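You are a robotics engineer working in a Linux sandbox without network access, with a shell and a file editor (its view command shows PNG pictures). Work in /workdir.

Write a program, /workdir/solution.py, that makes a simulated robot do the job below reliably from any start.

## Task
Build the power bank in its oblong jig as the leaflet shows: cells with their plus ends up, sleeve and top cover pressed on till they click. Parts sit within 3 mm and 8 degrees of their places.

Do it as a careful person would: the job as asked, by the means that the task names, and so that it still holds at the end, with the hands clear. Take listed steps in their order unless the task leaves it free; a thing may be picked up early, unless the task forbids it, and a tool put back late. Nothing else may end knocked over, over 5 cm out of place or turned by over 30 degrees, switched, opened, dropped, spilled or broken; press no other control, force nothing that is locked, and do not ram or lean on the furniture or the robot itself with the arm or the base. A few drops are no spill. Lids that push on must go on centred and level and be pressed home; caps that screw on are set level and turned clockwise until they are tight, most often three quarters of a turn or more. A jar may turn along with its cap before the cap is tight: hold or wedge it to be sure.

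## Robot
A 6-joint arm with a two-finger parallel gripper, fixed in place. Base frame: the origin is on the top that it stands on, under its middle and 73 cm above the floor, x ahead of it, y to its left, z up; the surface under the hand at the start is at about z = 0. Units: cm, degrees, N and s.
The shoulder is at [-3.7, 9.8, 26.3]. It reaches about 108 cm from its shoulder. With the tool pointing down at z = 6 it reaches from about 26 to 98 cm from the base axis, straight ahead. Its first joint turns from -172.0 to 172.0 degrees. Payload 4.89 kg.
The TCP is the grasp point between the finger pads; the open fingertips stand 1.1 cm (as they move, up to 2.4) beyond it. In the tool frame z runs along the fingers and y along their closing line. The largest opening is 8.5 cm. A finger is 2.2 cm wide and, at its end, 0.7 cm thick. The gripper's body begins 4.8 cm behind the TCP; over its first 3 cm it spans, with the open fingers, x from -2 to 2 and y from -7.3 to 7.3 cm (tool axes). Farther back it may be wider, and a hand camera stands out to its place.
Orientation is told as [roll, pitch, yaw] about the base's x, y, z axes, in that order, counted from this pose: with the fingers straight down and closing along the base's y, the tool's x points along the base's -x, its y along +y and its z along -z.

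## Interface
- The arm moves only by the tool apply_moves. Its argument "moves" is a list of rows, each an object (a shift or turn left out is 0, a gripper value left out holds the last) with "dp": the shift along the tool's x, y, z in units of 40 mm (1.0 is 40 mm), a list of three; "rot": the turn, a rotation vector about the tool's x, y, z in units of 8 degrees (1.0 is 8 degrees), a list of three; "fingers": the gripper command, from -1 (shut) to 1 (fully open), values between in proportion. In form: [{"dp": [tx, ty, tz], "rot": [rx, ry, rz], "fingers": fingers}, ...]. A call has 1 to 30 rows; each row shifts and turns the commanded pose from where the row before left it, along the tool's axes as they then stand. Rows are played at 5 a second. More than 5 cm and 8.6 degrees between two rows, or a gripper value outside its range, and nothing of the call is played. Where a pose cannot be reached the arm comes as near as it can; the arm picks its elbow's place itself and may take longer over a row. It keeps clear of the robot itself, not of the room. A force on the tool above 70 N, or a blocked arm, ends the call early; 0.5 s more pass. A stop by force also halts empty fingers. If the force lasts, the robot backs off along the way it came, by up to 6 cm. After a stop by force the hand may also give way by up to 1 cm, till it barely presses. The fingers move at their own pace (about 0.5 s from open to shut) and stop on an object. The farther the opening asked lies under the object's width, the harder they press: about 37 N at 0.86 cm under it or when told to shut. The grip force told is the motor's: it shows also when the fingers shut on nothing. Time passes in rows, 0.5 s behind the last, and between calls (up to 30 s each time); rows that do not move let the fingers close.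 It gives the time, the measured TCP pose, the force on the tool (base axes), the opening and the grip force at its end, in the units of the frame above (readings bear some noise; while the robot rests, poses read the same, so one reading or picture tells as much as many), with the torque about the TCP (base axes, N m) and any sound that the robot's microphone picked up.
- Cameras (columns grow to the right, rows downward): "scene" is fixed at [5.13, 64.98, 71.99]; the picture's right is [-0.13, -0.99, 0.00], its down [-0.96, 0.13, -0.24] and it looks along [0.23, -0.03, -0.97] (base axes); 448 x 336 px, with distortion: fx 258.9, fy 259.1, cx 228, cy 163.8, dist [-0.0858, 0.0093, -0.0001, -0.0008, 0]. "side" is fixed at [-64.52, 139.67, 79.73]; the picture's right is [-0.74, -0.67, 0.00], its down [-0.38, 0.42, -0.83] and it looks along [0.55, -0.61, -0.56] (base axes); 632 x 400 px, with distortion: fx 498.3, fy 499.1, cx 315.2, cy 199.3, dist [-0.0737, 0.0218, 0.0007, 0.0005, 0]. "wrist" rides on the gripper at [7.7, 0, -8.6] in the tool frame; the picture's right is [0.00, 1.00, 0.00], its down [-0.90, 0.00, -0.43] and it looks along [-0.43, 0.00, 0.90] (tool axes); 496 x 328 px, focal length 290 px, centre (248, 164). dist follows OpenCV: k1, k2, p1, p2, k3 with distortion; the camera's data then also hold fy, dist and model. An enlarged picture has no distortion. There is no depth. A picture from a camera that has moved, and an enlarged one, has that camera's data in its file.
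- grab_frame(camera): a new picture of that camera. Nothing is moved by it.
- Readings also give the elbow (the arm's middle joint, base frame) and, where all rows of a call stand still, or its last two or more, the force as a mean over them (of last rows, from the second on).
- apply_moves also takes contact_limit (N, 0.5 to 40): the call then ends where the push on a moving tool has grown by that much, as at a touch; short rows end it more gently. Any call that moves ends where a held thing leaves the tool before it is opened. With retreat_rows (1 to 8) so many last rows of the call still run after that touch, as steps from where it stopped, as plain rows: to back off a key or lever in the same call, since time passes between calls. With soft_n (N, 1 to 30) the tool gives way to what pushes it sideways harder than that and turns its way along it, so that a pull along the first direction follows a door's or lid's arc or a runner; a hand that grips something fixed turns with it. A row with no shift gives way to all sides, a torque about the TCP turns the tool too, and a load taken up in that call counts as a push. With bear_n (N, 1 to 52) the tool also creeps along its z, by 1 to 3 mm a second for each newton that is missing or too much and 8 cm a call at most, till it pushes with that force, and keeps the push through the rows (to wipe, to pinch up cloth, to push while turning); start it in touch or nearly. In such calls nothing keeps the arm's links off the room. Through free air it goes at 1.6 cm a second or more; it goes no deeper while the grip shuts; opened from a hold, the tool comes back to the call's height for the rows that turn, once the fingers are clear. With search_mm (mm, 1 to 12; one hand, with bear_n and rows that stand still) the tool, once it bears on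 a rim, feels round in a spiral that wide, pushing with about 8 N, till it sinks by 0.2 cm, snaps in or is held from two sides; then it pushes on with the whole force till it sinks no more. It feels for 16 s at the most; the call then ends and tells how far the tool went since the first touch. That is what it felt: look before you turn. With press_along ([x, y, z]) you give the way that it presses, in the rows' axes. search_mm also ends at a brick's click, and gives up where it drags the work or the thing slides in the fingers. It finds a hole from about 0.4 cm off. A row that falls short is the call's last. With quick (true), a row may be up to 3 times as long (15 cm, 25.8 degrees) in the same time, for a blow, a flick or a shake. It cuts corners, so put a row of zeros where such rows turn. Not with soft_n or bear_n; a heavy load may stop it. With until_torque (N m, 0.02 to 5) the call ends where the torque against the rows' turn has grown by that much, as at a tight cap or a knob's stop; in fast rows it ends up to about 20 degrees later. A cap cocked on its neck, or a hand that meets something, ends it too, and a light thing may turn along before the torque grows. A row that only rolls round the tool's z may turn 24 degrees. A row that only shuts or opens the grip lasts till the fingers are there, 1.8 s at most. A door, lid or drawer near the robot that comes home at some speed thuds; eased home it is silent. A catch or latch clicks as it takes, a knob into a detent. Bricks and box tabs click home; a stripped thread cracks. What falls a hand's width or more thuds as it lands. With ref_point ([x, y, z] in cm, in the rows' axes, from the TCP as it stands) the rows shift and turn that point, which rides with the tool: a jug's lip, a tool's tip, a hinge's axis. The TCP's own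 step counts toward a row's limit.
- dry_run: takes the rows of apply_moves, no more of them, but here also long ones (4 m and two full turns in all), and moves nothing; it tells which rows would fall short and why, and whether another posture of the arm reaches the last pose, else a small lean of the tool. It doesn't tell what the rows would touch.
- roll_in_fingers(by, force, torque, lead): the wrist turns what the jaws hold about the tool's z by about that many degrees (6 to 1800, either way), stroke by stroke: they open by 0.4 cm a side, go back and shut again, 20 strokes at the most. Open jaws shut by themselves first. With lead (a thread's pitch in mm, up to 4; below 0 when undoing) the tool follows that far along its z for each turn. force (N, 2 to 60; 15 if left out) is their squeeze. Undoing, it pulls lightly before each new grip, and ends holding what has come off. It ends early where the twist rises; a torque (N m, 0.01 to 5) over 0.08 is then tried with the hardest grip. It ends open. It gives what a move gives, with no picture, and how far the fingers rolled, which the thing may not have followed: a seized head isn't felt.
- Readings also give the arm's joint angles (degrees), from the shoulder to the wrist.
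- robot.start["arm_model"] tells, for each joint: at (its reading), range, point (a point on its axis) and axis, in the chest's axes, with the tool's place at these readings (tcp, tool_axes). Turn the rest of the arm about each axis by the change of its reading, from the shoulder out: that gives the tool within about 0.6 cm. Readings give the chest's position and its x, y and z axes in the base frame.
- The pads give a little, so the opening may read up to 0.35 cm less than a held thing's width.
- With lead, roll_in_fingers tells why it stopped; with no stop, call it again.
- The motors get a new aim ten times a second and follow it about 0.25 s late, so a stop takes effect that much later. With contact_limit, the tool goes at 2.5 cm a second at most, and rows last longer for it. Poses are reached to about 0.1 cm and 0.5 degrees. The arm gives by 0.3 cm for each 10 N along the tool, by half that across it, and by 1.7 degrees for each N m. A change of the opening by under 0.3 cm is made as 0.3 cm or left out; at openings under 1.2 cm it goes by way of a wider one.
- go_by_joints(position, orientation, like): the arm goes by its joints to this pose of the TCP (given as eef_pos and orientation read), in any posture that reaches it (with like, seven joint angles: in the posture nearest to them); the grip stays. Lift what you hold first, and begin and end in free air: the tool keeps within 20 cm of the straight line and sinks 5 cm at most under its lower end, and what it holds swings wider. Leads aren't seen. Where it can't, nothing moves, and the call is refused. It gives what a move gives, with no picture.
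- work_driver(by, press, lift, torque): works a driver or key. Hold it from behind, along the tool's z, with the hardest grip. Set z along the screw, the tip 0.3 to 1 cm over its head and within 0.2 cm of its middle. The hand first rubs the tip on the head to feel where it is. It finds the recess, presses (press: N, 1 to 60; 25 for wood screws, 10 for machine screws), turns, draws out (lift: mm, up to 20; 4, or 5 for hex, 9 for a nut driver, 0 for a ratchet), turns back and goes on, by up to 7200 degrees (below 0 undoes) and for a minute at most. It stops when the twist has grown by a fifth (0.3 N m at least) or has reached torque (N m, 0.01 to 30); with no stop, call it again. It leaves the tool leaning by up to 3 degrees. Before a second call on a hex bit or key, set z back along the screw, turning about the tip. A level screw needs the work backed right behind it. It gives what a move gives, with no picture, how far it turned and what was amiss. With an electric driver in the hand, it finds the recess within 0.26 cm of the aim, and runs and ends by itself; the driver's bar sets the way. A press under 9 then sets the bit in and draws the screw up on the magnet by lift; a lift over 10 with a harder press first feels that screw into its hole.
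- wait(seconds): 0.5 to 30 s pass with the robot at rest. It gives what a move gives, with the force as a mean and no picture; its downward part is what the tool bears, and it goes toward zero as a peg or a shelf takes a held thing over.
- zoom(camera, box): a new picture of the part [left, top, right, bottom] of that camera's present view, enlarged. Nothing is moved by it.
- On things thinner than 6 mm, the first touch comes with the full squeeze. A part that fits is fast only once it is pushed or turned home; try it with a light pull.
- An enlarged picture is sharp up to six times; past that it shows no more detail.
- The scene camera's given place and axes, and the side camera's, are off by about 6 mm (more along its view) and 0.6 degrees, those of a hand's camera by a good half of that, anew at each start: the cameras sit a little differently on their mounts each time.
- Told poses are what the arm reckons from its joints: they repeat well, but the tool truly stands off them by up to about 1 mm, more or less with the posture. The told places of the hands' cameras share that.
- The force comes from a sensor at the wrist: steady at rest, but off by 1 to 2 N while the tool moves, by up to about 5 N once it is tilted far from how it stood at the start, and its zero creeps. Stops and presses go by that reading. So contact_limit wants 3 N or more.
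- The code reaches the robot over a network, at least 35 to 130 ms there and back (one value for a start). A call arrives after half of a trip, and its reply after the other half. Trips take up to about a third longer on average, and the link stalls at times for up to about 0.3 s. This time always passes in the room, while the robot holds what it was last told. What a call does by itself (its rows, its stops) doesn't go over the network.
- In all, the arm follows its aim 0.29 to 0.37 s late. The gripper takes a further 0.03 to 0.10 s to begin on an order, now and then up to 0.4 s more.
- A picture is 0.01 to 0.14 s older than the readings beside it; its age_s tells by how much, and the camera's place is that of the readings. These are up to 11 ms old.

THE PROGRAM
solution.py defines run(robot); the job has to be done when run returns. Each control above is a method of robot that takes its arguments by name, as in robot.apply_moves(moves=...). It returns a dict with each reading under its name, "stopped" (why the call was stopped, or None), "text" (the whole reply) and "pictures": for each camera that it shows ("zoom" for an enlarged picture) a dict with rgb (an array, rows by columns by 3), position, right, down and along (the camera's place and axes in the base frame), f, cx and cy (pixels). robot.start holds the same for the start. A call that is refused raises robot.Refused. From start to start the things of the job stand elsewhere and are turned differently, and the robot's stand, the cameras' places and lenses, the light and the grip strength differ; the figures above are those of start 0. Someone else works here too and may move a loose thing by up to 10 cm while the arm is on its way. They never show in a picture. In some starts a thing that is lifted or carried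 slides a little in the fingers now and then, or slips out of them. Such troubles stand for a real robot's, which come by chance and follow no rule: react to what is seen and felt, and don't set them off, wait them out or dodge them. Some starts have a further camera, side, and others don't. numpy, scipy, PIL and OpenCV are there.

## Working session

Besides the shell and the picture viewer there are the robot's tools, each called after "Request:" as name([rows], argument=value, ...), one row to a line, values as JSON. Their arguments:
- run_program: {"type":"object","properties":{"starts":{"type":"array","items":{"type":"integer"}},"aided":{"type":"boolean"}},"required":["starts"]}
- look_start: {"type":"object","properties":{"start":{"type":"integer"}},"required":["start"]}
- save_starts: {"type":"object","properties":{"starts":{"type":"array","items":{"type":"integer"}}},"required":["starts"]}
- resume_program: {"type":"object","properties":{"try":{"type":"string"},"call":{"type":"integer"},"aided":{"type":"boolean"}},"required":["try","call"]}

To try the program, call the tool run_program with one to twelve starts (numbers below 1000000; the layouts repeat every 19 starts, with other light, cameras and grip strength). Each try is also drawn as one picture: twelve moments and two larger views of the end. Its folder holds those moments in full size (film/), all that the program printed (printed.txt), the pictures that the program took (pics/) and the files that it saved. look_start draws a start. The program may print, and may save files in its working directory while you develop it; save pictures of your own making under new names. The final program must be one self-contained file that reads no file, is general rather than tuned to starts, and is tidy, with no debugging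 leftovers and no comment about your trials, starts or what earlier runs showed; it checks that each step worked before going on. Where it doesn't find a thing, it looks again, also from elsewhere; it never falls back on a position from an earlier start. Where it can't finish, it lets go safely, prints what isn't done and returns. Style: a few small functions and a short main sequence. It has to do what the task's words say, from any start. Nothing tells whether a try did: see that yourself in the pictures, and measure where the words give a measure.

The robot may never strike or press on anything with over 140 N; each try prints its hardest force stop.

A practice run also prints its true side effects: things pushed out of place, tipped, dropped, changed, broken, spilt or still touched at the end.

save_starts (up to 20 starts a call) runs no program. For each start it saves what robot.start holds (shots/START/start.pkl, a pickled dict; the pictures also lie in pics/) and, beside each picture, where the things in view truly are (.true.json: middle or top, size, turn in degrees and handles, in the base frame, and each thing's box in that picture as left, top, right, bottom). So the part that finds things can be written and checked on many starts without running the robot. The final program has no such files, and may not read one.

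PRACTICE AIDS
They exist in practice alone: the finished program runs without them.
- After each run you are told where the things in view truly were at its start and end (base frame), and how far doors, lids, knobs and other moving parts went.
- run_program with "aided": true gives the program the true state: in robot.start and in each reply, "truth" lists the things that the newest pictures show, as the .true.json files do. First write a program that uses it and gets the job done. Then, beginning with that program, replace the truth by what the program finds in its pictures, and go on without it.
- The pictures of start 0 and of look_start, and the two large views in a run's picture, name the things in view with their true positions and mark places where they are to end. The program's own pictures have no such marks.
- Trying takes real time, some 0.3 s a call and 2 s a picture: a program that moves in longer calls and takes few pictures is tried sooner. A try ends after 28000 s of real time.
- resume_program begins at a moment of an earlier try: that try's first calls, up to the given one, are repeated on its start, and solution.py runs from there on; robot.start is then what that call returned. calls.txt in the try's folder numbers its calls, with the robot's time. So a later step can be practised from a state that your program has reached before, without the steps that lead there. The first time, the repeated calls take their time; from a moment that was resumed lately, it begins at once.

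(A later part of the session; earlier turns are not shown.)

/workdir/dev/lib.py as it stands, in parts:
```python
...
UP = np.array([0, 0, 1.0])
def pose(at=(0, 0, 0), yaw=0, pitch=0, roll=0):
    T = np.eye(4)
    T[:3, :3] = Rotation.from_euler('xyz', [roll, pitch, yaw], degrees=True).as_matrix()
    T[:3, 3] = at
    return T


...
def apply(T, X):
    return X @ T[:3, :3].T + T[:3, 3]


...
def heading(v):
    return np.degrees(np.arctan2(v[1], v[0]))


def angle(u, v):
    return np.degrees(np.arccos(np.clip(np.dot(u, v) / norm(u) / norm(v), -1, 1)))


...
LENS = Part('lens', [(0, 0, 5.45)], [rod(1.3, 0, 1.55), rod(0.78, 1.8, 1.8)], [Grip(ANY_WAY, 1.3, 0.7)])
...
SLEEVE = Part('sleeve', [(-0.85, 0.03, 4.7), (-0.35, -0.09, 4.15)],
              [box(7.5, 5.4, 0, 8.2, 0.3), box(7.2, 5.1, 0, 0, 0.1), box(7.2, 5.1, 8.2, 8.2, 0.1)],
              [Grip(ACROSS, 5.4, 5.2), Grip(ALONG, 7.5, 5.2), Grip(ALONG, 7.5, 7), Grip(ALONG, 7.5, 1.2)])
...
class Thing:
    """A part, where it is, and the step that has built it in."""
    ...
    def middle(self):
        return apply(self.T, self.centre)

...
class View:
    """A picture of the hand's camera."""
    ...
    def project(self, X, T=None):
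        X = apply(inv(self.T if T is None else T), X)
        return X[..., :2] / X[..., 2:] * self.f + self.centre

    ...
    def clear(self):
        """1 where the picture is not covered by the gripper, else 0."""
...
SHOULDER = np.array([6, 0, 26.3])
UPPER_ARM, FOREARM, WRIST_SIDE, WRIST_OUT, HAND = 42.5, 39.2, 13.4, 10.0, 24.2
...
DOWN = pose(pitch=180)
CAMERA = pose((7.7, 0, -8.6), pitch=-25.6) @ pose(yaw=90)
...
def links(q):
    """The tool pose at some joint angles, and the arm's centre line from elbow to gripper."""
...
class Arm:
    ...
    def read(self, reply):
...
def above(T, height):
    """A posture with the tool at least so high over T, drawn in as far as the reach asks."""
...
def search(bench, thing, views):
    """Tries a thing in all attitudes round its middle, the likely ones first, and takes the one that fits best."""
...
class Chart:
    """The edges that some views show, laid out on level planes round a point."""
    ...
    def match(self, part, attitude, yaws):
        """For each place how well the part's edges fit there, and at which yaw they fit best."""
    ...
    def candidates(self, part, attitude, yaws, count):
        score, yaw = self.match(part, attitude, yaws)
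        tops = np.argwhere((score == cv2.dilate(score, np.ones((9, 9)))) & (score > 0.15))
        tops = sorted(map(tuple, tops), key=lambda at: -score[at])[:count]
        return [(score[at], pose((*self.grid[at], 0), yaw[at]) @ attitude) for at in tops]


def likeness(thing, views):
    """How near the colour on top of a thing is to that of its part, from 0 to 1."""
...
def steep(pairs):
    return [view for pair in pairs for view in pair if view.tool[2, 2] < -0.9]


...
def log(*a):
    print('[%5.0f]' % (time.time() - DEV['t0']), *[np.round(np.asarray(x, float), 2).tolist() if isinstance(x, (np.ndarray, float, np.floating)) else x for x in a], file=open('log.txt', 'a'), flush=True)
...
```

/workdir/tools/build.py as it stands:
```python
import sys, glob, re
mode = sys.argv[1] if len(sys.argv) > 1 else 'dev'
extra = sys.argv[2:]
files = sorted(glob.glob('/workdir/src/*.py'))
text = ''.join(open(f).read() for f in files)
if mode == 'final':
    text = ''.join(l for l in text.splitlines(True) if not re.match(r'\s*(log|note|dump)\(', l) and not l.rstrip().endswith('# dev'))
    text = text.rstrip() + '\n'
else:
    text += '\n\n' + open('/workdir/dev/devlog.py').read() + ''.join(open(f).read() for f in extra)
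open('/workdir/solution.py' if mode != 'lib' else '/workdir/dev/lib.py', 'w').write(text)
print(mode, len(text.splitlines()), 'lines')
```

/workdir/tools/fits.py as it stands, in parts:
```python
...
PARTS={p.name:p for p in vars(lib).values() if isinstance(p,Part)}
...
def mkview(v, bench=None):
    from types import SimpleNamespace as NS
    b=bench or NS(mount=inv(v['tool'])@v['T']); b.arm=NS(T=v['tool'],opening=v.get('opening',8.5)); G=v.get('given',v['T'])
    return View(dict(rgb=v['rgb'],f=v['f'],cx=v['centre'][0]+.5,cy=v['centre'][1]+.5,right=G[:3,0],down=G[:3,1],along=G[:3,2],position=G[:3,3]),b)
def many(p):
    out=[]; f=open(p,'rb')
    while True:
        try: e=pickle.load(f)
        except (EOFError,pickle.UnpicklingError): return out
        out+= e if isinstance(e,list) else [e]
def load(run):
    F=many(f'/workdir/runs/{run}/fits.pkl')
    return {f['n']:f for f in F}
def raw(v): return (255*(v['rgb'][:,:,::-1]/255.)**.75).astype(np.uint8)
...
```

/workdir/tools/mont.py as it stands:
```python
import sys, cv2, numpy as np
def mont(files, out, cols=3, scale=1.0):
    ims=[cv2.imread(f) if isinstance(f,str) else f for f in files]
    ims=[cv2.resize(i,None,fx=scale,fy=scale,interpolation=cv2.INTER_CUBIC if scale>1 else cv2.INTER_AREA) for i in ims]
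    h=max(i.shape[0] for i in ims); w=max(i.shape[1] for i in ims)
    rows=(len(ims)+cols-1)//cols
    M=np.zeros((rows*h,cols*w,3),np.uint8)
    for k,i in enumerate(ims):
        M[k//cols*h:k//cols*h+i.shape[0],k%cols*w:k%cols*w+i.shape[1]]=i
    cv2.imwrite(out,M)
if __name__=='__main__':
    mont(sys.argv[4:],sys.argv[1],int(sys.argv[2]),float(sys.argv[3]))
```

```bash
cd /workdir && cat tools/fits.py tools/sv.py tools/tr.py tools/ed.py; ls runs | tail -20; ls shots/16 shots/16/pics; python3 - <<'E'
import json,glob
for f in glob.glob('/workdir/shots/16/pics/*scene*.true.json'):
    d=json.load(open(f))
    for t in (d if isinstance(d,list) else d.get('things',d)):
        print(t)
E
```

```text
import sys, pickle, numpy as np, cv2
sys.path[:0]=['/workdir/dev','/workdir/tools']
import lib
from lib import *
from mont import mont
PARTS={p.name:p for p in vars(lib).values() if isinstance(p,Part)}
def scr(L): return [([Solid(*s) for s in S],P) for S,P in L]
def mkview(v, bench=None):
    from types import SimpleNamespace as NS
    b=bench or NS(mount=inv(v['tool'])@v['T']); b.arm=NS(T=v['tool'],opening=v.get('opening',8.5)); G=v.get('given',v['T'])
    return View(dict(rgb=v['rgb'],f=v['f'],cx=v['centre'][0]+.5,cy=v['centre'][1]+.5,right=G[:3,0],down=G[:3,1],along=G[:3,2],position=G[:3,3]),b)
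def many(p):
    out=[]; f=open(p,'rb')
    while True:
        try: e=pickle.load(f)
        except (EOFError,pickle.UnpicklingError): return out
        out+= e if isinstance(e,list) else [e]
def load(run):
    F=many(f'/workdir/runs/{run}/fits.pkl')
    return {f['n']:f for f in F}
def raw(v): return (255*(v['rgb'][:,:,::-1]/255.)**.75).astype(np.uint8)
if __name__=='__main__':
    F=load(sys.argv[1]); ims=[]
    for n in sys.argv[2:]:
        f=F[int(n)]
        for v in f['views']:
            ims+= [raw(v), overlay(mkview(v),PARTS[f['part']].solids,f['T'],scr(f['screens']))]
    mont(ims,'/workdir/tmp/a.png',4,0.9)
import sys,glob,json
sys.path[:0]=['/workdir/tools']
from fits import *
from types import SimpleNamespace as NS
RUNS={int(f.split('start')[1].split('/')[0])%19:f for f in sorted(glob.glob('/workdir/runs/01[67]_*/survey.pkl'))}
NAMES = {'black bottom cap': CAP, 'yellow cell spacer': LOWER, 'green round cell': CELL, 'orange cell spacer': UPPER, 'blue contact plate': PLATE,
         'green converter board': BOARD, 'red push cap': PUSHER, 'white torch lens': LENS, 'teal case sleeve': SLEEVE, 'black top cover': COVER}
def survey_of(L, calibrated=True):
    d=pickle.load(open(RUNS[L],'rb')); b=NS(mount=d['mount'] if calibrated else CAMERA)
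    pairs=[[mkview(v,b) for v in p] for p in d['pairs']]
    vs=[(v,w) for p,q in zip(pairs,d['pairs']) for v,w in zip(p,q)]
    off=np.eye(4); off[:3,:3]=Rotation.from_matrix([v.tool[:3,:3].T@w['tool'][:3,:3] for v,w in vs]).mean().as_matrix(); b.mount=off@b.mount
    T={}
    for s in (L,L+19,L+38):
        for f in glob.glob(f'/workdir/shots/{s}/pics/*.true.json'):
            for t in json.load(open(f))['things']: T[(t['name'],tuple(np.round(t['centre'],0)))]=t
    return pairs,d['jig'],list(T.values())
import sys,re,glob
for pat in sys.argv[1:]:
  for d in sorted(glob.glob(f'/workdir/runs/{pat}*')):
    L=open(d+'/log.txt').read().splitlines(); print('==',d.split('/')[-1],L[-1][:7],[l[8:] for l in L if 'peak MB' in l][-1:]); last=None
    for i,l in enumerate(L):
        l=l.replace('np.float64','').replace('np.int64','')
        show=('TROUBLE' in l and 'chaos' not in l) or ('stop:' in l and 'changed by as much' not in l) or ('heard' in l and 'snap' not in l) or re.search(r'\] +(drag |CHAOS drop|pinched|slipped)',l) or 'FLIP' in l and 'cell' in L[i-1]
        if 'TROUBLE a part has slipped' in l: show=False
        m=re.search(r'PUT (\D+) (\[.*?\])',l)
        if m and eval(m.group(2))[2]>.3: show=True
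        m=re.search(r'in hand (\[.*?\])',l)
        if m and (max(map(abs,eval(m.group(1))[:3]))>.25 or max(map(abs,eval(m.group(1))[3:]))>3): show=True
        m=re.search(r'admit \D+ ([\d.]+)',l)
        if m and float(m.group(1))>.55: show=True
        m=re.search(r'rearrange (\D+) (\[.*?\]) (\[.*?\])',l)
        if m: a,b=eval(m.group(2)),eval(m.group(3)); l=l[:8]+f'rearr {m.group(1)} {a[4]:.0f},{a[5]:.0f} tool {b[4]:.0f}'; show=m.group(1)!='sleeve'
        if 'slipped [' in l: l=l[:60].split(' stopped')[0]
        l=re.sub(r'(\.\d)\d+',r'\1',l) if 'admit' not in l else l
        if show and l[8:]!=last: print(i,re.sub(' +',' ',l[8:])[:150]); last=l[8:]
def _p(p): return '/workdir/src/'+p+('' if p.endswith('.py') else '.py')
def sub(p,*pairs):
    p=_p(p); s=open(p).read()
    for a,b in pairs:
        assert s.count(a)==1,(p,a,s.count(a))
        s=s.replace(a,b)
    open(p,'w').write(s)
def cut(p,a,b,new):
    p=_p(p); s=open(p).read(); i=s.index(a); j=s.index(b,i) if b else len(s)
    open(p,'w').write(s[:i]+new+s[j:])
020_start7
020_start8
020_start9
021_start13
021_start14
021_start16
021_start18
021_start5
021_start6
021_start7
021_start9
022_start14
023_start14
023_start5
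023_start6
024_start14
024_start16
024_start18
024_start21
024_start9
shots/16:
pics
start.pkl

shots/16/pics:
000_scene.json
000_scene.png
000_scene.true.json
000_side.json
000_side.png
000_side.true.json
000_wrist.json
000_wrist.png
000_wrist.true.json
{'name': 'black bottom cap', 'centre': [77.2, -4.2, 0.9], 'size': [7.5, 5.4, 1.8], 'yaw': 3.0, 'tilt': 0, 'foot_top_z': [0.0, 1.8], 'box': [256, 177, 276, 192]}
{'name': 'yellow cell spacer', 'centre': [46.2, -1.7, 1.1], 'size': [6.6, 4.5, 2.2], 'yaw': -94.0, 'tilt': 0, 'foot_top_z': [0.0, 2.2], 'box': [196, 202, 215, 221]}
{'name': 'green round cell', 'centre': [67.8, 8.1, 3.3], 'size': [1.8, 1.8, 6.5], 'yaw': -48.0, 'tilt': 0, 'foot_top_z': [0.0, 6.5], 'box': [230, 169, 235, 182]}
{'name': 'green round cell', 'centre': [49.5, 7.1, 3.3], 'size': [1.8, 1.8, 6.5], 'yaw': -15.0, 'tilt': 0, 'foot_top_z': [0.0, 6.5], 'box': [197, 185, 203, 199]}
{'name': 'green round cell', 'centre': [45.0, 33.5, 3.3], 'size': [1.8, 1.8, 6.5], 'yaw': -42.0, 'tilt': 0, 'foot_top_z': [0.0, 6.5], 'box': [158, 161, 163, 174]}
{'name': 'green round cell', 'centre': [65.9, 2.0, 3.3], 'size': [1.8, 1.8, 6.5], 'yaw': 16.0, 'tilt': 0, 'foot_top_z': [0.0, 6.5], 'box': [236, 176, 240, 190]}
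{'name': 'green round cell', 'centre': [41.7, 11.0, 3.3], 'size': [1.8, 1.8, 6.5], 'yaw': -31.0, 'tilt': 0, 'foot_top_z': [0.0, 6.5], 'box': [176, 188, 181, 202]}
{'name': 'green round cell', 'centre': [57.5, -8.1, 3.3], 'size': [1.8, 1.8, 6.5], 'yaw': 100.0, 'tilt': 0, 'foot_top_z': [0.0, 6.5], 'box': [235, 196, 241, 211]}
{'name': 'orange cell spacer', 'centre': [76.2, 4.9, 1.4], 'size': [6.6, 4.5, 2.7], 'yaw': -93.0, 'tilt': 0, 'foot_top_z': [0.0, 2.7], 'box': [242, 170, 259, 183]}
{'name': 'blue contact plate', 'centre': [95.2, -1.0, 1.2], 'size': [6.2, 4.1, 0.4], 'yaw': -10.0, 'tilt': 0, 'foot_top_z': [1.0, 1.4], 'box': [279, 163, 294, 170]}
{'name': 'green converter board', 'centre': [68.0, 25.7, 1.1], 'size': [6.2, 4.1, 2.2], 'yaw': -73.0, 'tilt': 0, 'foot_top_z': [0.0, 2.2], 'box': [203, 160, 217, 168]}
{'name': 'red push cap', 'centre': [61.9, 27.0, 1.0], 'size': [1.3, 1.3, 2.0], 'yaw': 3.0, 'tilt': 0, 'foot_top_z': [0.0, 2.0]}
{'name': 'white torch lens', 'centre': [103.7, -5.9, 0.9], 'size': [1.3, 1.3, 1.8], 'yaw': 154.0, 'tilt': 0, 'foot_top_z': [0.0, 1.8]}
{'name': 'teal case sleeve', 'centre': [102.7, 13.4, 2.7], 'size': [7.5, 5.4, 8.2], 'yaw': 52.0, 'tilt': 90, 'foot_top_z': [0.0, 5.4], 'box': [267, 139, 285, 155]}
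{'name': 'black top cover', 'centre': [88.6, 24.9, 0.6], 'size': [7.5, 5.4, 1.1], 'yaw': -56.0, 'tilt': 0, 'foot_top_z': [0.0, 1.1], 'box': [235, 146, 250, 154]}
{'name': 'wooden cell block', 'centre': [49.0, 17.0, 0.8], 'size': [13.2, 8.8, 1.6], 'yaw': 0.0, 'tilt': 0, 'foot_top_z': [0.0, 1.6], 'box': [169, 174, 205, 197]}
```

Request:
look_start(start=16)

```text
time: 0.0
eef_pos: [60.14, -3.99, 28.97]
orientation: [0.0, 0.0, 0.1]
ft_force: [0.0, 0.0, 0.0]
moment: [0.0, 0.0, 0.0]
grip_width: 8.52
grip_force: 0.0
joint angles: [-18.5, 8.7, 0.0, 104.0, 112.7, 90.0, -18.6]
elbow: [12.29, -1.41, 68.31]
chest position: [-0.01, -0.01, 26.3]
chest axes: [[1.0, 0.0, 0.0], [0.0, 1.0, 0.0], [0.0, 0.0, 1.0]]
pictures: runs/025_start16/pics/000_scene.png, runs/025_start16/pics/000_wrist.png, runs/025_start16/pics/000_side.png
```

View /workdir/runs/025_start16/pics/000_side.png

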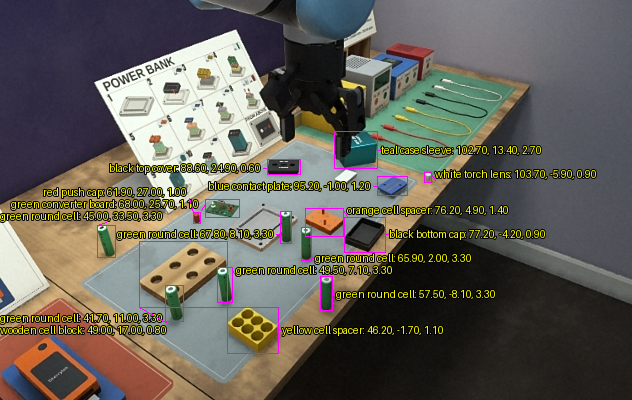

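```bash
cd /workdir && python3 tools/build.py lib && cat > tmp/t40.py <<'E'
import sys
sys.path[:0]=['/workdir/tools']
from fits import *
S=many('/workdir/runs/024_start16/surveys.pkl')
print(len(S))
ims=[]
P=np.array([103.7,-5.9,0.9])
for k in (0,1,3):
  for p in S[k]['pairs']:
    for v in p:
        V=mkview(v); uv=V.project(P[None])[0]
        X=apply(inv(V.T),P[None])[0]
        if X[2]>0 and 0<uv[0]<992 and 0<uv[1]<656:
            im=raw(v); x,y=np.rint(uv).astype(int)
            c=cv2.copyMakeBorder(im,60,60,60,60,0)[y:y+120,x:x+120]
            c=cv2.resize(c,None,fx=2,fy=2,interpolation=cv2.INTER_CUBIC)
            cv2.putText(c,f"{k} {V.tool[2,2]:.2f} d{X[2]:.0f}",(2,14),0,.5,(0,0,255))
            ims.append(c)
print(len(ims))
mont(ims,'/workdir/tmp/a.png',6,1)
E
python3 tmp/t40.py
```

```text
lib 1373 lines
18
10
```

View /workdir/tmp/a.png

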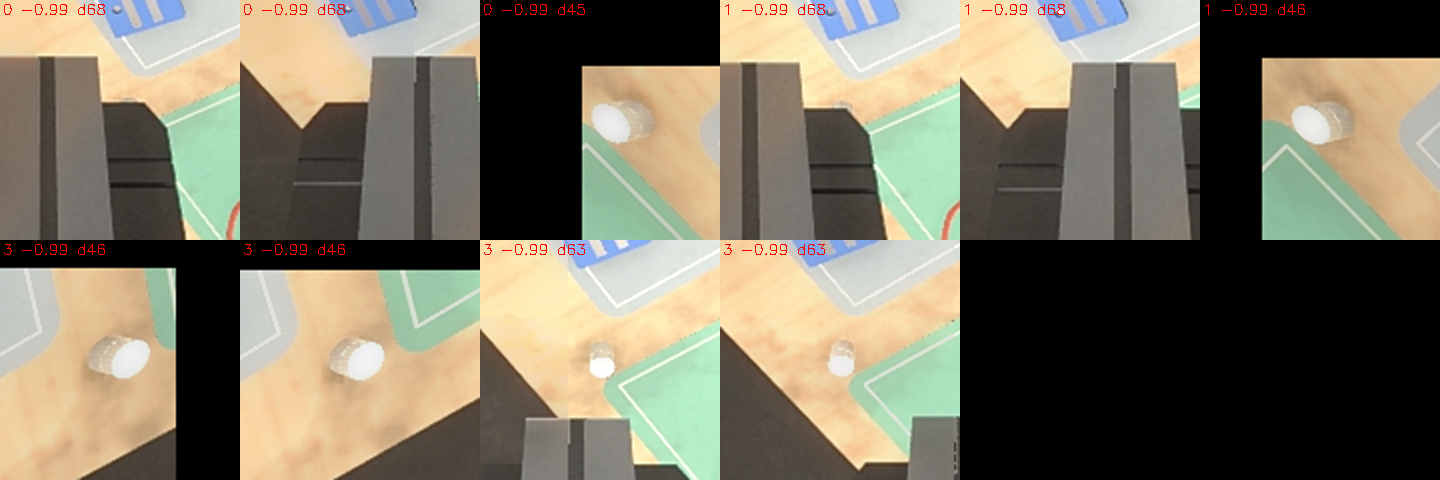

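```bash
cd /workdir && cat > tmp/t41.py <<'E'
import sys
sys.path[:0]=['/workdir/tools']
from fits import *
S=many('/workdir/runs/024_start16/surveys.pkl')
P=np.array([103.7,-5.9,0.0])
for k in (0,2,3,4,5):
    s=S[k]
    pairs=[[mkview(v) for v in p] for p in s['pairs']]
    views=steep(pairs)
    print(k,len(pairs),len(views),s['stack'][0][1][:3,3].round(1), np.mean([v.T[:3,3] for v in views],0).round(1))
    ch=Chart(views,s['stack'][0][1][:3,3],52,0.2)
    sc,_=ch.match(LENS,np.eye(4),[0])
    d=norm(ch.grid-P[:2],axis=2)
    print(' score near', sc[d<1].max(), 'rank', (((sc==cv2.dilate(sc,np.ones((9,9))))&(sc>sc[d<1].max())).sum()), 'likeness', likeness(Thing(LENS,pose(P)),views))
    for score,T in ch.candidates(LENS,np.eye(4),[0],6): print('   ',round(score,2),T[:3,3].round(1), round(likeness(Thing(LENS,T),views),2))
E
python3 tmp/t41.py; grep -n "found\|missing\|TROUBLE" runs/024_start16/log.txt | cut -c1-150 | tail -60
```

```text
0 9 8 [67.8 14.9 -0. ] [67.9 15.  51.4]
 score near 0.29208094 rank 4 likeness 0.1025578405460446
    0.49 [61.6 26.9  0. ] 0.06
    0.39 [68.2 23.3  0. ] 0.45
    0.36 [72.8 18.7  0. ] 0.97
    0.33 [63.  10.3  0. ] 0.97
    0.29 [103.   -5.5   0. ] 0.6
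    0.29 [102.8  55.1   0. ] 0.81
2 9 8 [68.  14.5  0. ] [68.  14.5 51.7]
 score near 0.3777081 rank 14 likeness 0.6473274587224694
    0.64 [61.8 27.1  0. ] 0.04
    0.62 [68.6 23.5  0. ] 0.24
    0.44 [75.2  7.1  0. ] 0.68
    0.44 [62.8 18.5  0. ] 0.97
    0.43 [73.  18.5  0. ] 0.98
    0.42 [70.2 13.5  0. ] 0.97
3 9 8 [68.  14.5  0. ] [78.  14.5 51.8]
 score near 0.52206737 rank 4 likeness 0.9884198104256865
    0.65 [61.8 27.1  0. ] 0.04
    0.56 [68.8 23.5  0. ] 0.22
    0.54 [75.2  7.1  0. ] 0.72
    0.52 [73.2 10.5  0. ] 0.98
    0.52 [103.6  -5.7   0. ] 0.99
    0.51 [73.2 18.5  0. ] 0.97
4 9 8 [68.  14.5  0. ] [58.  14.7 51.9]
 score near 0.0 rank 2450 likeness 0
    0.62 [62.  27.1  0. ] 0.12
    0.55 [68.2 23.5  0. ] 0.3
    0.48 [62.8 18.5  0. ] 0.97
    0.46 [23.  21.7  0. ] 0.99
    0.46 [23.   7.3  0. ] 1.0
    0.41 [67.2 27.3  0. ] 0.85
5 9 8 [68.  14.5  0. ] [67.9 14.5 51.7]
 score near 0.4225275 rank 6 likeness 0.6332433438056234
    0.64 [61.8 27.1  0. ] 0.05
    0.62 [68.6 23.5  0. ] 0.24
    0.45 [62.8 18.5  0. ] 0.96
    0.44 [72.6  8.3  0. ] 0.82
    0.43 [74.6  8.5  0. ] 0.76
    0.43 [73.  18.5  0. ] 0.97
13:[  211]   found cell 0.69 [57.59, -8.06, 0.0, 0.0, 0.0, 0.0]
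14:[  211]   found bottom cap 0.66 [77.19, -4.06, 0.0, 5.0, 0.0, 0.0]
15:[  211]   found yellow spacer 0.64 [46.19, -1.66, 0.0, 85.0, 0.0, 0.0]
16:[  211]   found cell 0.62 [44.79, 33.54, 0.0, 0.0, 0.0, 0.0]
17:[  211]   found push cap 0.6 [61.79, 27.14, 0.0, 0.0, 0.0, 0.0]
18:[  211]   found sleeve 0.58 [99.44, 15.98, 2.7, 50.0, 0.0, 90.0]
19:[  211]   found contact plate 0.55 [95.19, -0.86, 1.0, 170.0, 0.0, 0.0]
20:[  211]   found cell 0.55 [65.79, 1.94, 0.0, 0.0, 0.0, 0.0]
21:[  211]   found cell 0.53 [49.39, 7.14, 0.0, 0.0, 0.0, 0.0]
22:[  211]   found cell 0.51 [41.59, 10.94, 0.0, 0.0, 0.0, 0.0]
23:[  211]   found top cover 0.5 [88.59, 24.94, 0.0, 125.0, 0.0, 0.0]
24:[  211]   found board 0.49 [67.99, 25.74, 0.0, 105.0, 0.0, 0.0]
25:[  211]   found cell 0.47 [67.79, 8.14, 0.0, 0.0, 0.0, 0.0]
26:[  211]   found lens 0.39 [22.99, 21.74, 0.0, 0.0, 0.0, 0.0]
27:[  211]   found orange spacer 0.36 [76.19, 4.94, 0.0, 85.0, 0.0, 0.0]
59:[  344] TROUBLE chaos
74:[  479] missing ['yellow spacer']
124:[  669] TROUBLE chaos
136:[  758] missing ['cell']
145:[  792]   found cell 0.29 [80.19, 39.14, 0.0, 0.0, 0.0, 0.0]
185:[  886] TROUBLE the cell is no longer where it was
194:[  959] missing ['cell']
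216:[ 1033] TROUBLE the cell is no longer where it was
225:[ 1100] missing ['cell']
266:[ 1212] TROUBLE a part has slipped out of the fingers
274:[ 1284] missing ['orange spacer']
305:[ 1677] TROUBLE chaos
312:[ 1737] missing ['contact plate']
345:[ 1820] TROUBLE the lens is no longer where it was
350:[ 1877] missing ['lens']
365:[ 1928] TROUBLE the lens is no longer where it was
370:[ 1983] missing ['lens']
385:[ 2036] TROUBLE the lens is no longer where it was
390:[ 2091] missing ['lens']
407:[ 2158] TROUBLE the lens cannot be gripped
413:[ 2211] missing ['lens']
431:[ 2266] TROUBLE the lens is no longer where it was
432:[ 2268] TROUBLE there is no free way
440:[ 2321] missing ['lens']
458:[ 2367]   found lens 0.46 [22.99, 7.34, 0.0, 0.0, 0.0, 0.0]
462:[ 2375] TROUBLE the lens is no longer where it was
467:[ 2426] missing ['lens']
484:[ 2519] TROUBLE the lens cannot be gripped
490:[ 2572] missing []
494:[ 2579] TROUBLE the lens cannot be gripped
500:[ 2628] missing []
504:[ 2634] TROUBLE the lens cannot be gripped
510:[ 2686] missing []
514:[ 2692] TROUBLE the lens cannot be gripped
520:[ 2751] missing []
524:[ 2758] TROUBLE the lens cannot be gripped
530:[ 2828] missing []
534:[ 2834] TROUBLE the lens is no longer where it was
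```

```bash
cd /workdir && cat > tmp/t42.py <<'E'
import sys
sys.path[:0]=['/workdir/tools']
from fits import *
from types import SimpleNamespace as NS
def cover(plan, centre=np.array([68,14.5,0.]), H=68):
    facing=heading(centre-SHOULDER); out=[]
    g=np.moveaxis(np.mgrid[-60:60:0.5,-60:60:0.5],0,2)+centre[:2]
    cnt={z:np.zeros(g.shape[:2]) for z in (1,10,25)}; st=np.zeros(g.shape[:2])
    for turn,lean in plan:
        T=pose(centre+H*UP,facing+turn,-lean)@DOWN@pose(HAND*UP)
        qs=[above(T@pose((0,y,0)),0) for y in (-4,4)]
        if any(q is None for q in qs): print('no',turn,lean); continue
        vs=[]
        for q in qs:
            P=links(q)[0]; C=P@CAMERA
            b=NS(mount=CAMERA,arm=NS(T=P,opening=0))
            vs.append(View(dict(rgb=np.zeros((656,992,3)),f=580,cx=496,cy=328,right=C[:3,0],down=C[:3,1],along=C[:3,2],position=C[:3,3]),b))
        for z in cnt:
            X=np.dstack([g,np.full(g.shape[:2],z)])
            ok=[(cv2.remap(v.clear(),v.project(X).astype(np.float32),None,cv2.INTER_NEAREST)>0)&(apply(inv(v.T),X)[...,2]>0) for v in vs]
            cnt[z]+=ok[0]&ok[1]
            if z==1 and lean<25.8: st+=ok[0]*1+ok[1]
    ims=[]
    for c in [st/2]+list(cnt.values()):
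        im=cv2.applyColorMap(np.clip(c*70,0,255).astype(np.uint8),cv2.COLORMAP_VIRIDIS); im[c==0]=(0,0,255)
        cv2.circle(im,(120,120),100,(255,255,255)); ims.append(im)
    return ims
import itertools
A=[(-150, 45), *zip(range(-135, 136, 45), itertools.cycle((9, 35))), (150, 45)]
B=A+[(t,24) for t in (-135,-45,45,135)]
C=[(t,l) for t in (-144,-72,0,72,144) for l in (9,)]+[(t,25) for t in (-144,-72,0,72,144)]+[(t,45) for t in (-150,-108,-36,36,108,150)]
D=[(t,l) for t in (-144,-72,0,72,144) for l in (9,38)]
E=[(t,l) for t in (-150,-90,-30,30,90,150) for l in (12,40)]
ims=[]
for p in (A,B,D,E): ims+=cover(p)
mont(ims,'/workdir/tmp/a.png',4,1)
E
python3 tmp/t42.py
```

```text
(no output)
```

View /workdir/tmp/a.png

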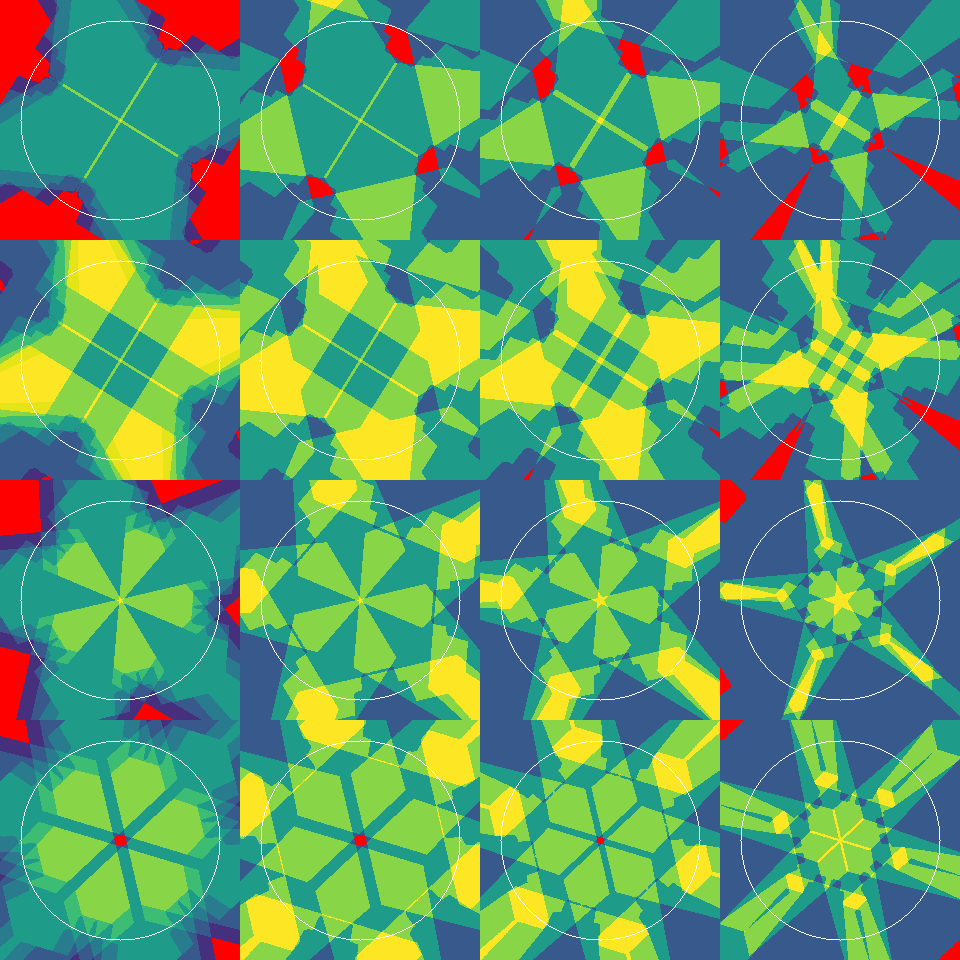

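```bash
cd /workdir && cat > tmp/t43.py <<'E'
import sys,glob,os
sys.path[:0]=['/workdir/tools']
from fits import *
from collections import defaultdict
R=defaultdict(list)
for d in sorted(glob.glob('/workdir/runs/02[014]_*')):
    if not os.path.exists(d+'/fits.pkl'): continue
    for f in many(d+'/fits.pkl'):
        if f['tag']=='refine' and len(f['views'])==2 and f['support']>0.6:
            p=PARTS.get(f['part']); 
            t=Thing(p,f['T']); vs=[mkview(v) for v in f['views']]
            if t.middle()[2]>4 and p is not SLEEVE or (p is SLEEVE and t.middle()[2]>5): continue
            tilt=angle(f['T'][:3,2],UP)
            R[(p.name,'up' if tilt<30 else 'lying' if tilt<150 else 'over')].append((f['support'],likeness(t,vs),d[-12:],f['n']))
for k,v in sorted(R.items()):
    s=np.array([x[:2] for x in v]); sc=s[:,0]*s[:,1]**.5
    print(k,len(v),'sup',np.percentile(s[:,0],[0,10,50]).round(2),'like',np.percentile(s[:,1],[0,10,50]).round(2),'score',np.percentile(sc,[0,10,50]).round(2),[v[i][2:] for i in np.argsort(sc)[:2]])
E
python3 tmp/t43.py
```

```text
('board', 'up') 23 sup [0.9  0.91 0.95] like [0.74 0.88 0.94] score [0.81 0.86 0.92] [('/024_start16', 140), ('/020_start10', 90)]
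('bottom cap', 'up') 46 sup [0.67 0.83 0.93] like [0.65 0.89 0.97] score [0.65 0.79 0.9 ] [('s/020_start7', 27), ('/024_start21', 46)]
('cell', 'lying') 28 sup [0.76 0.78 0.82] like [0.7  0.72 0.87] score [0.66 0.72 0.76] [('/024_start16', 71), ('s/020_start6', 136)]
('cell', 'over') 2 sup [0.98 0.98 0.98] like [0.89 0.89 0.89] score [0.93 0.93 0.93] [('s/020_start5', 67), ('s/020_start5', 50)]
('cell', 'up') 118 sup [0.74 0.89 0.96] like [0.8  0.87 0.95] score [0.66 0.85 0.92] [('s/020_start5', 73), ('/021_start14', 78)]
('contact plate', 'over') 3 sup [0.99 0.99 0.99] like [0.81 0.82 0.82] score [0.89 0.9  0.9 ] [('s/020_start9', 74), ('s/020_start9', 75)]
('contact plate', 'up') 32 sup [0.66 0.7  1.  ] like [0.22 0.34 0.88] score [0.34 0.39 0.93] [('s/020_start9', 119), ('s/020_start9', 111)]
('lens', 'lying') 9 sup [0.65 0.68 0.71] like [0.96 0.97 0.98] score [0.64 0.68 0.7 ] [('/024_start16', 162), ('/024_start16', 198)]
('lens', 'over') 2 sup [0.75 0.76 0.79] like [0.96 0.96 0.97] score [0.74 0.75 0.78] [('/024_start16', 155), ('/024_start16', 168)]
('lens', 'up') 20 sup [0.7  0.84 0.94] like [0.94 0.95 0.98] score [0.7  0.83 0.93] [('/020_start11', 74), ('/021_start13', 70)]
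('orange spacer', 'up') 21 sup [0.97 0.97 0.99] like [0.69 0.78 0.93] score [0.82 0.87 0.96] [('/020_start10', 70), ('/024_start21', 92)]
('push cap', 'up') 21 sup [0.73 0.88 0.96] like [0.75 0.81 0.94] score [0.71 0.82 0.92] [('/020_start11', 78), ('s/020_start8', 75)]
('sleeve', 'lying') 27 sup [0.86 0.92 0.96] like [0.68 0.83 0.88] score [0.8  0.85 0.9 ] [('s/021_start7', 79), ('/024_start21', 122)]
('sleeve', 'over') 2 sup [0.88 0.88 0.88] like [0.75 0.76 0.84] score [0.77 0.77 0.81] [('s/021_start7', 84), ('/024_start14', 139)]
('sleeve', 'up') 15 sup [0.83 0.85 0.91] like [0.73 0.73 0.83] score [0.72 0.75 0.82] [('/021_start13', 86), ('s/021_start7', 85)]
('top cover', 'over') 4 sup [0.62 0.62 0.64] like [0.81 0.82 0.84] score [0.57 0.57 0.58] [('s/021_start7', 99), ('s/021_start7', 95)]
('top cover', 'up') 23 sup [0.82 0.93 0.97] like [0.87 0.94 0.97] score [0.82 0.91 0.94] [('s/024_start9', 134), ('/020_start10', 120)]
('yellow spacer', 'up') 51 sup [0.85 0.9  0.94] like [0.75 0.84 0.93] score [0.79 0.84 0.9 ] [('/024_start16', 45), ('/024_start16', 46)]
```

```bash
cd /workdir && python3 - <<'E'
import glob,re
from collections import defaultdict
R=defaultdict(list)
for d in sorted(glob.glob('/workdir/runs/0[12][0-9]_*')):
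    try: L=open(d+'/log.txt').read().splitlines()
    except: continue
    F=[];i=0
    while i<len(L) and ' found ' not in L[i]: i+=1
    while i<len(L) and ' found ' in L[i]:
        m=re.search(r'found (\D+) ([\d.]+)',L[i]); F.append((m.group(1),float(m.group(2)))); i+=1
    for n,s in F:
        if i>=len(L): break
        m=re.search(r'refine (\D+) \[.*?\] sup ([\d.]+)',L[i]); i+=1
        if m and m.group(1)==n: R[n].append((s,float(m.group(2)),d[-11:]))
for k,v in R.items():
    print(k,len(v),'lowest score',sorted(v)[:4],'lowest sup',sorted(v,key=lambda x:x[1])[:2])
E
```

```text
cell 174 lowest score [(0.45, 0.83, '/019_start1'), (0.47, 0.71, '024_start16'), (0.48, 0.89, '/020_start7'), (0.49, 0.84, '/020_start7')] lowest sup [(0.54, 0.58, '019_start15'), (0.57, 0.62, '021_start13')]
sleeve 29 lowest score [(0.58, 0.98, '024_start16'), (0.6, 0.92, '020_start11'), (0.66, 0.98, '/024_start9'), (0.69, 0.97, '/020_start9')] lowest sup [(0.79, 0.91, '020_start12'), (0.7, 0.92, '/018_start0')]
bottom cap 29 lowest score [(0.56, 0.87, '/020_start7'), (0.56, 0.87, '/021_start7'), (0.6, 0.86, '/024_start9'), (0.61, 0.8, '019_start17')] lowest sup [(0.69, 0.77, '021_start13'), (0.7, 0.78, '/018_start0')]
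push cap 29 lowest score [(0.52, 0.9, '/019_start9'), (0.52, 0.9, '019_start10'), (0.52, 0.94, '/019_start1'), (0.53, 0.92, '020_start12')] lowest sup [(0.57, 0.87, '/020_start9'), (0.63, 0.88, '/019_start3')]
yellow spacer 29 lowest score [(0.36, 0.81, '019_start17'), (0.4, 0.96, '020_start10'), (0.41, 0.96, '019_start10'), (0.51, 0.94, '024_start14')] lowest sup [(0.63, 0.63, '/018_start0'), (0.61, 0.71, '021_start13')]
contact plate 29 lowest score [(0.45, 0.89, '021_start13'), (0.49, 0.91, '019_start17'), (0.52, 0.93, '024_start18'), (0.54, 0.94, '021_start18')] lowest sup [(0.68, 0.89, '/019_start5'), (0.67, 0.89, '/020_start5')]
board 29 lowest score [(0.37, 0.92, '/019_start3'), (0.37, 0.92, '020_start12'), (0.4, 0.89, '/024_start9'), (0.4, 0.93, '019_start17')] lowest sup [(0.52, 0.83, '/019_start5'), (0.53, 0.84, '/021_start5')]
top cover 29 lowest score [(0.45, 0.89, '/019_start9'), (0.46, 0.91, '/024_start9'), (0.47, 0.9, '/020_start9'), (0.48, 0.93, '019_start17')] lowest sup [(0.45, 0.89, '/019_start9'), (0.47, 0.9, '/020_start9')]
lens 29 lowest score [(0.39, 0.71, '024_start16'), (0.5, 0.71, '019_start15'), (0.51, 0.72, '/019_start3'), (0.51, 0.81, '021_start14')] lowest sup [(0.53, 0.69, '019_start17'), (0.5, 0.71, '019_start15')]
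orange spacer 29 lowest score [(0.36, 0.99, '024_start16'), (0.4, 0.96, '019_start17'), (0.46, 0.93, '/018_start0'), (0.51, 0.96, '/021_start6')] lowest sup [(0.46, 0.93, '/018_start0'), (0.56, 0.95, '020_start12')]
```

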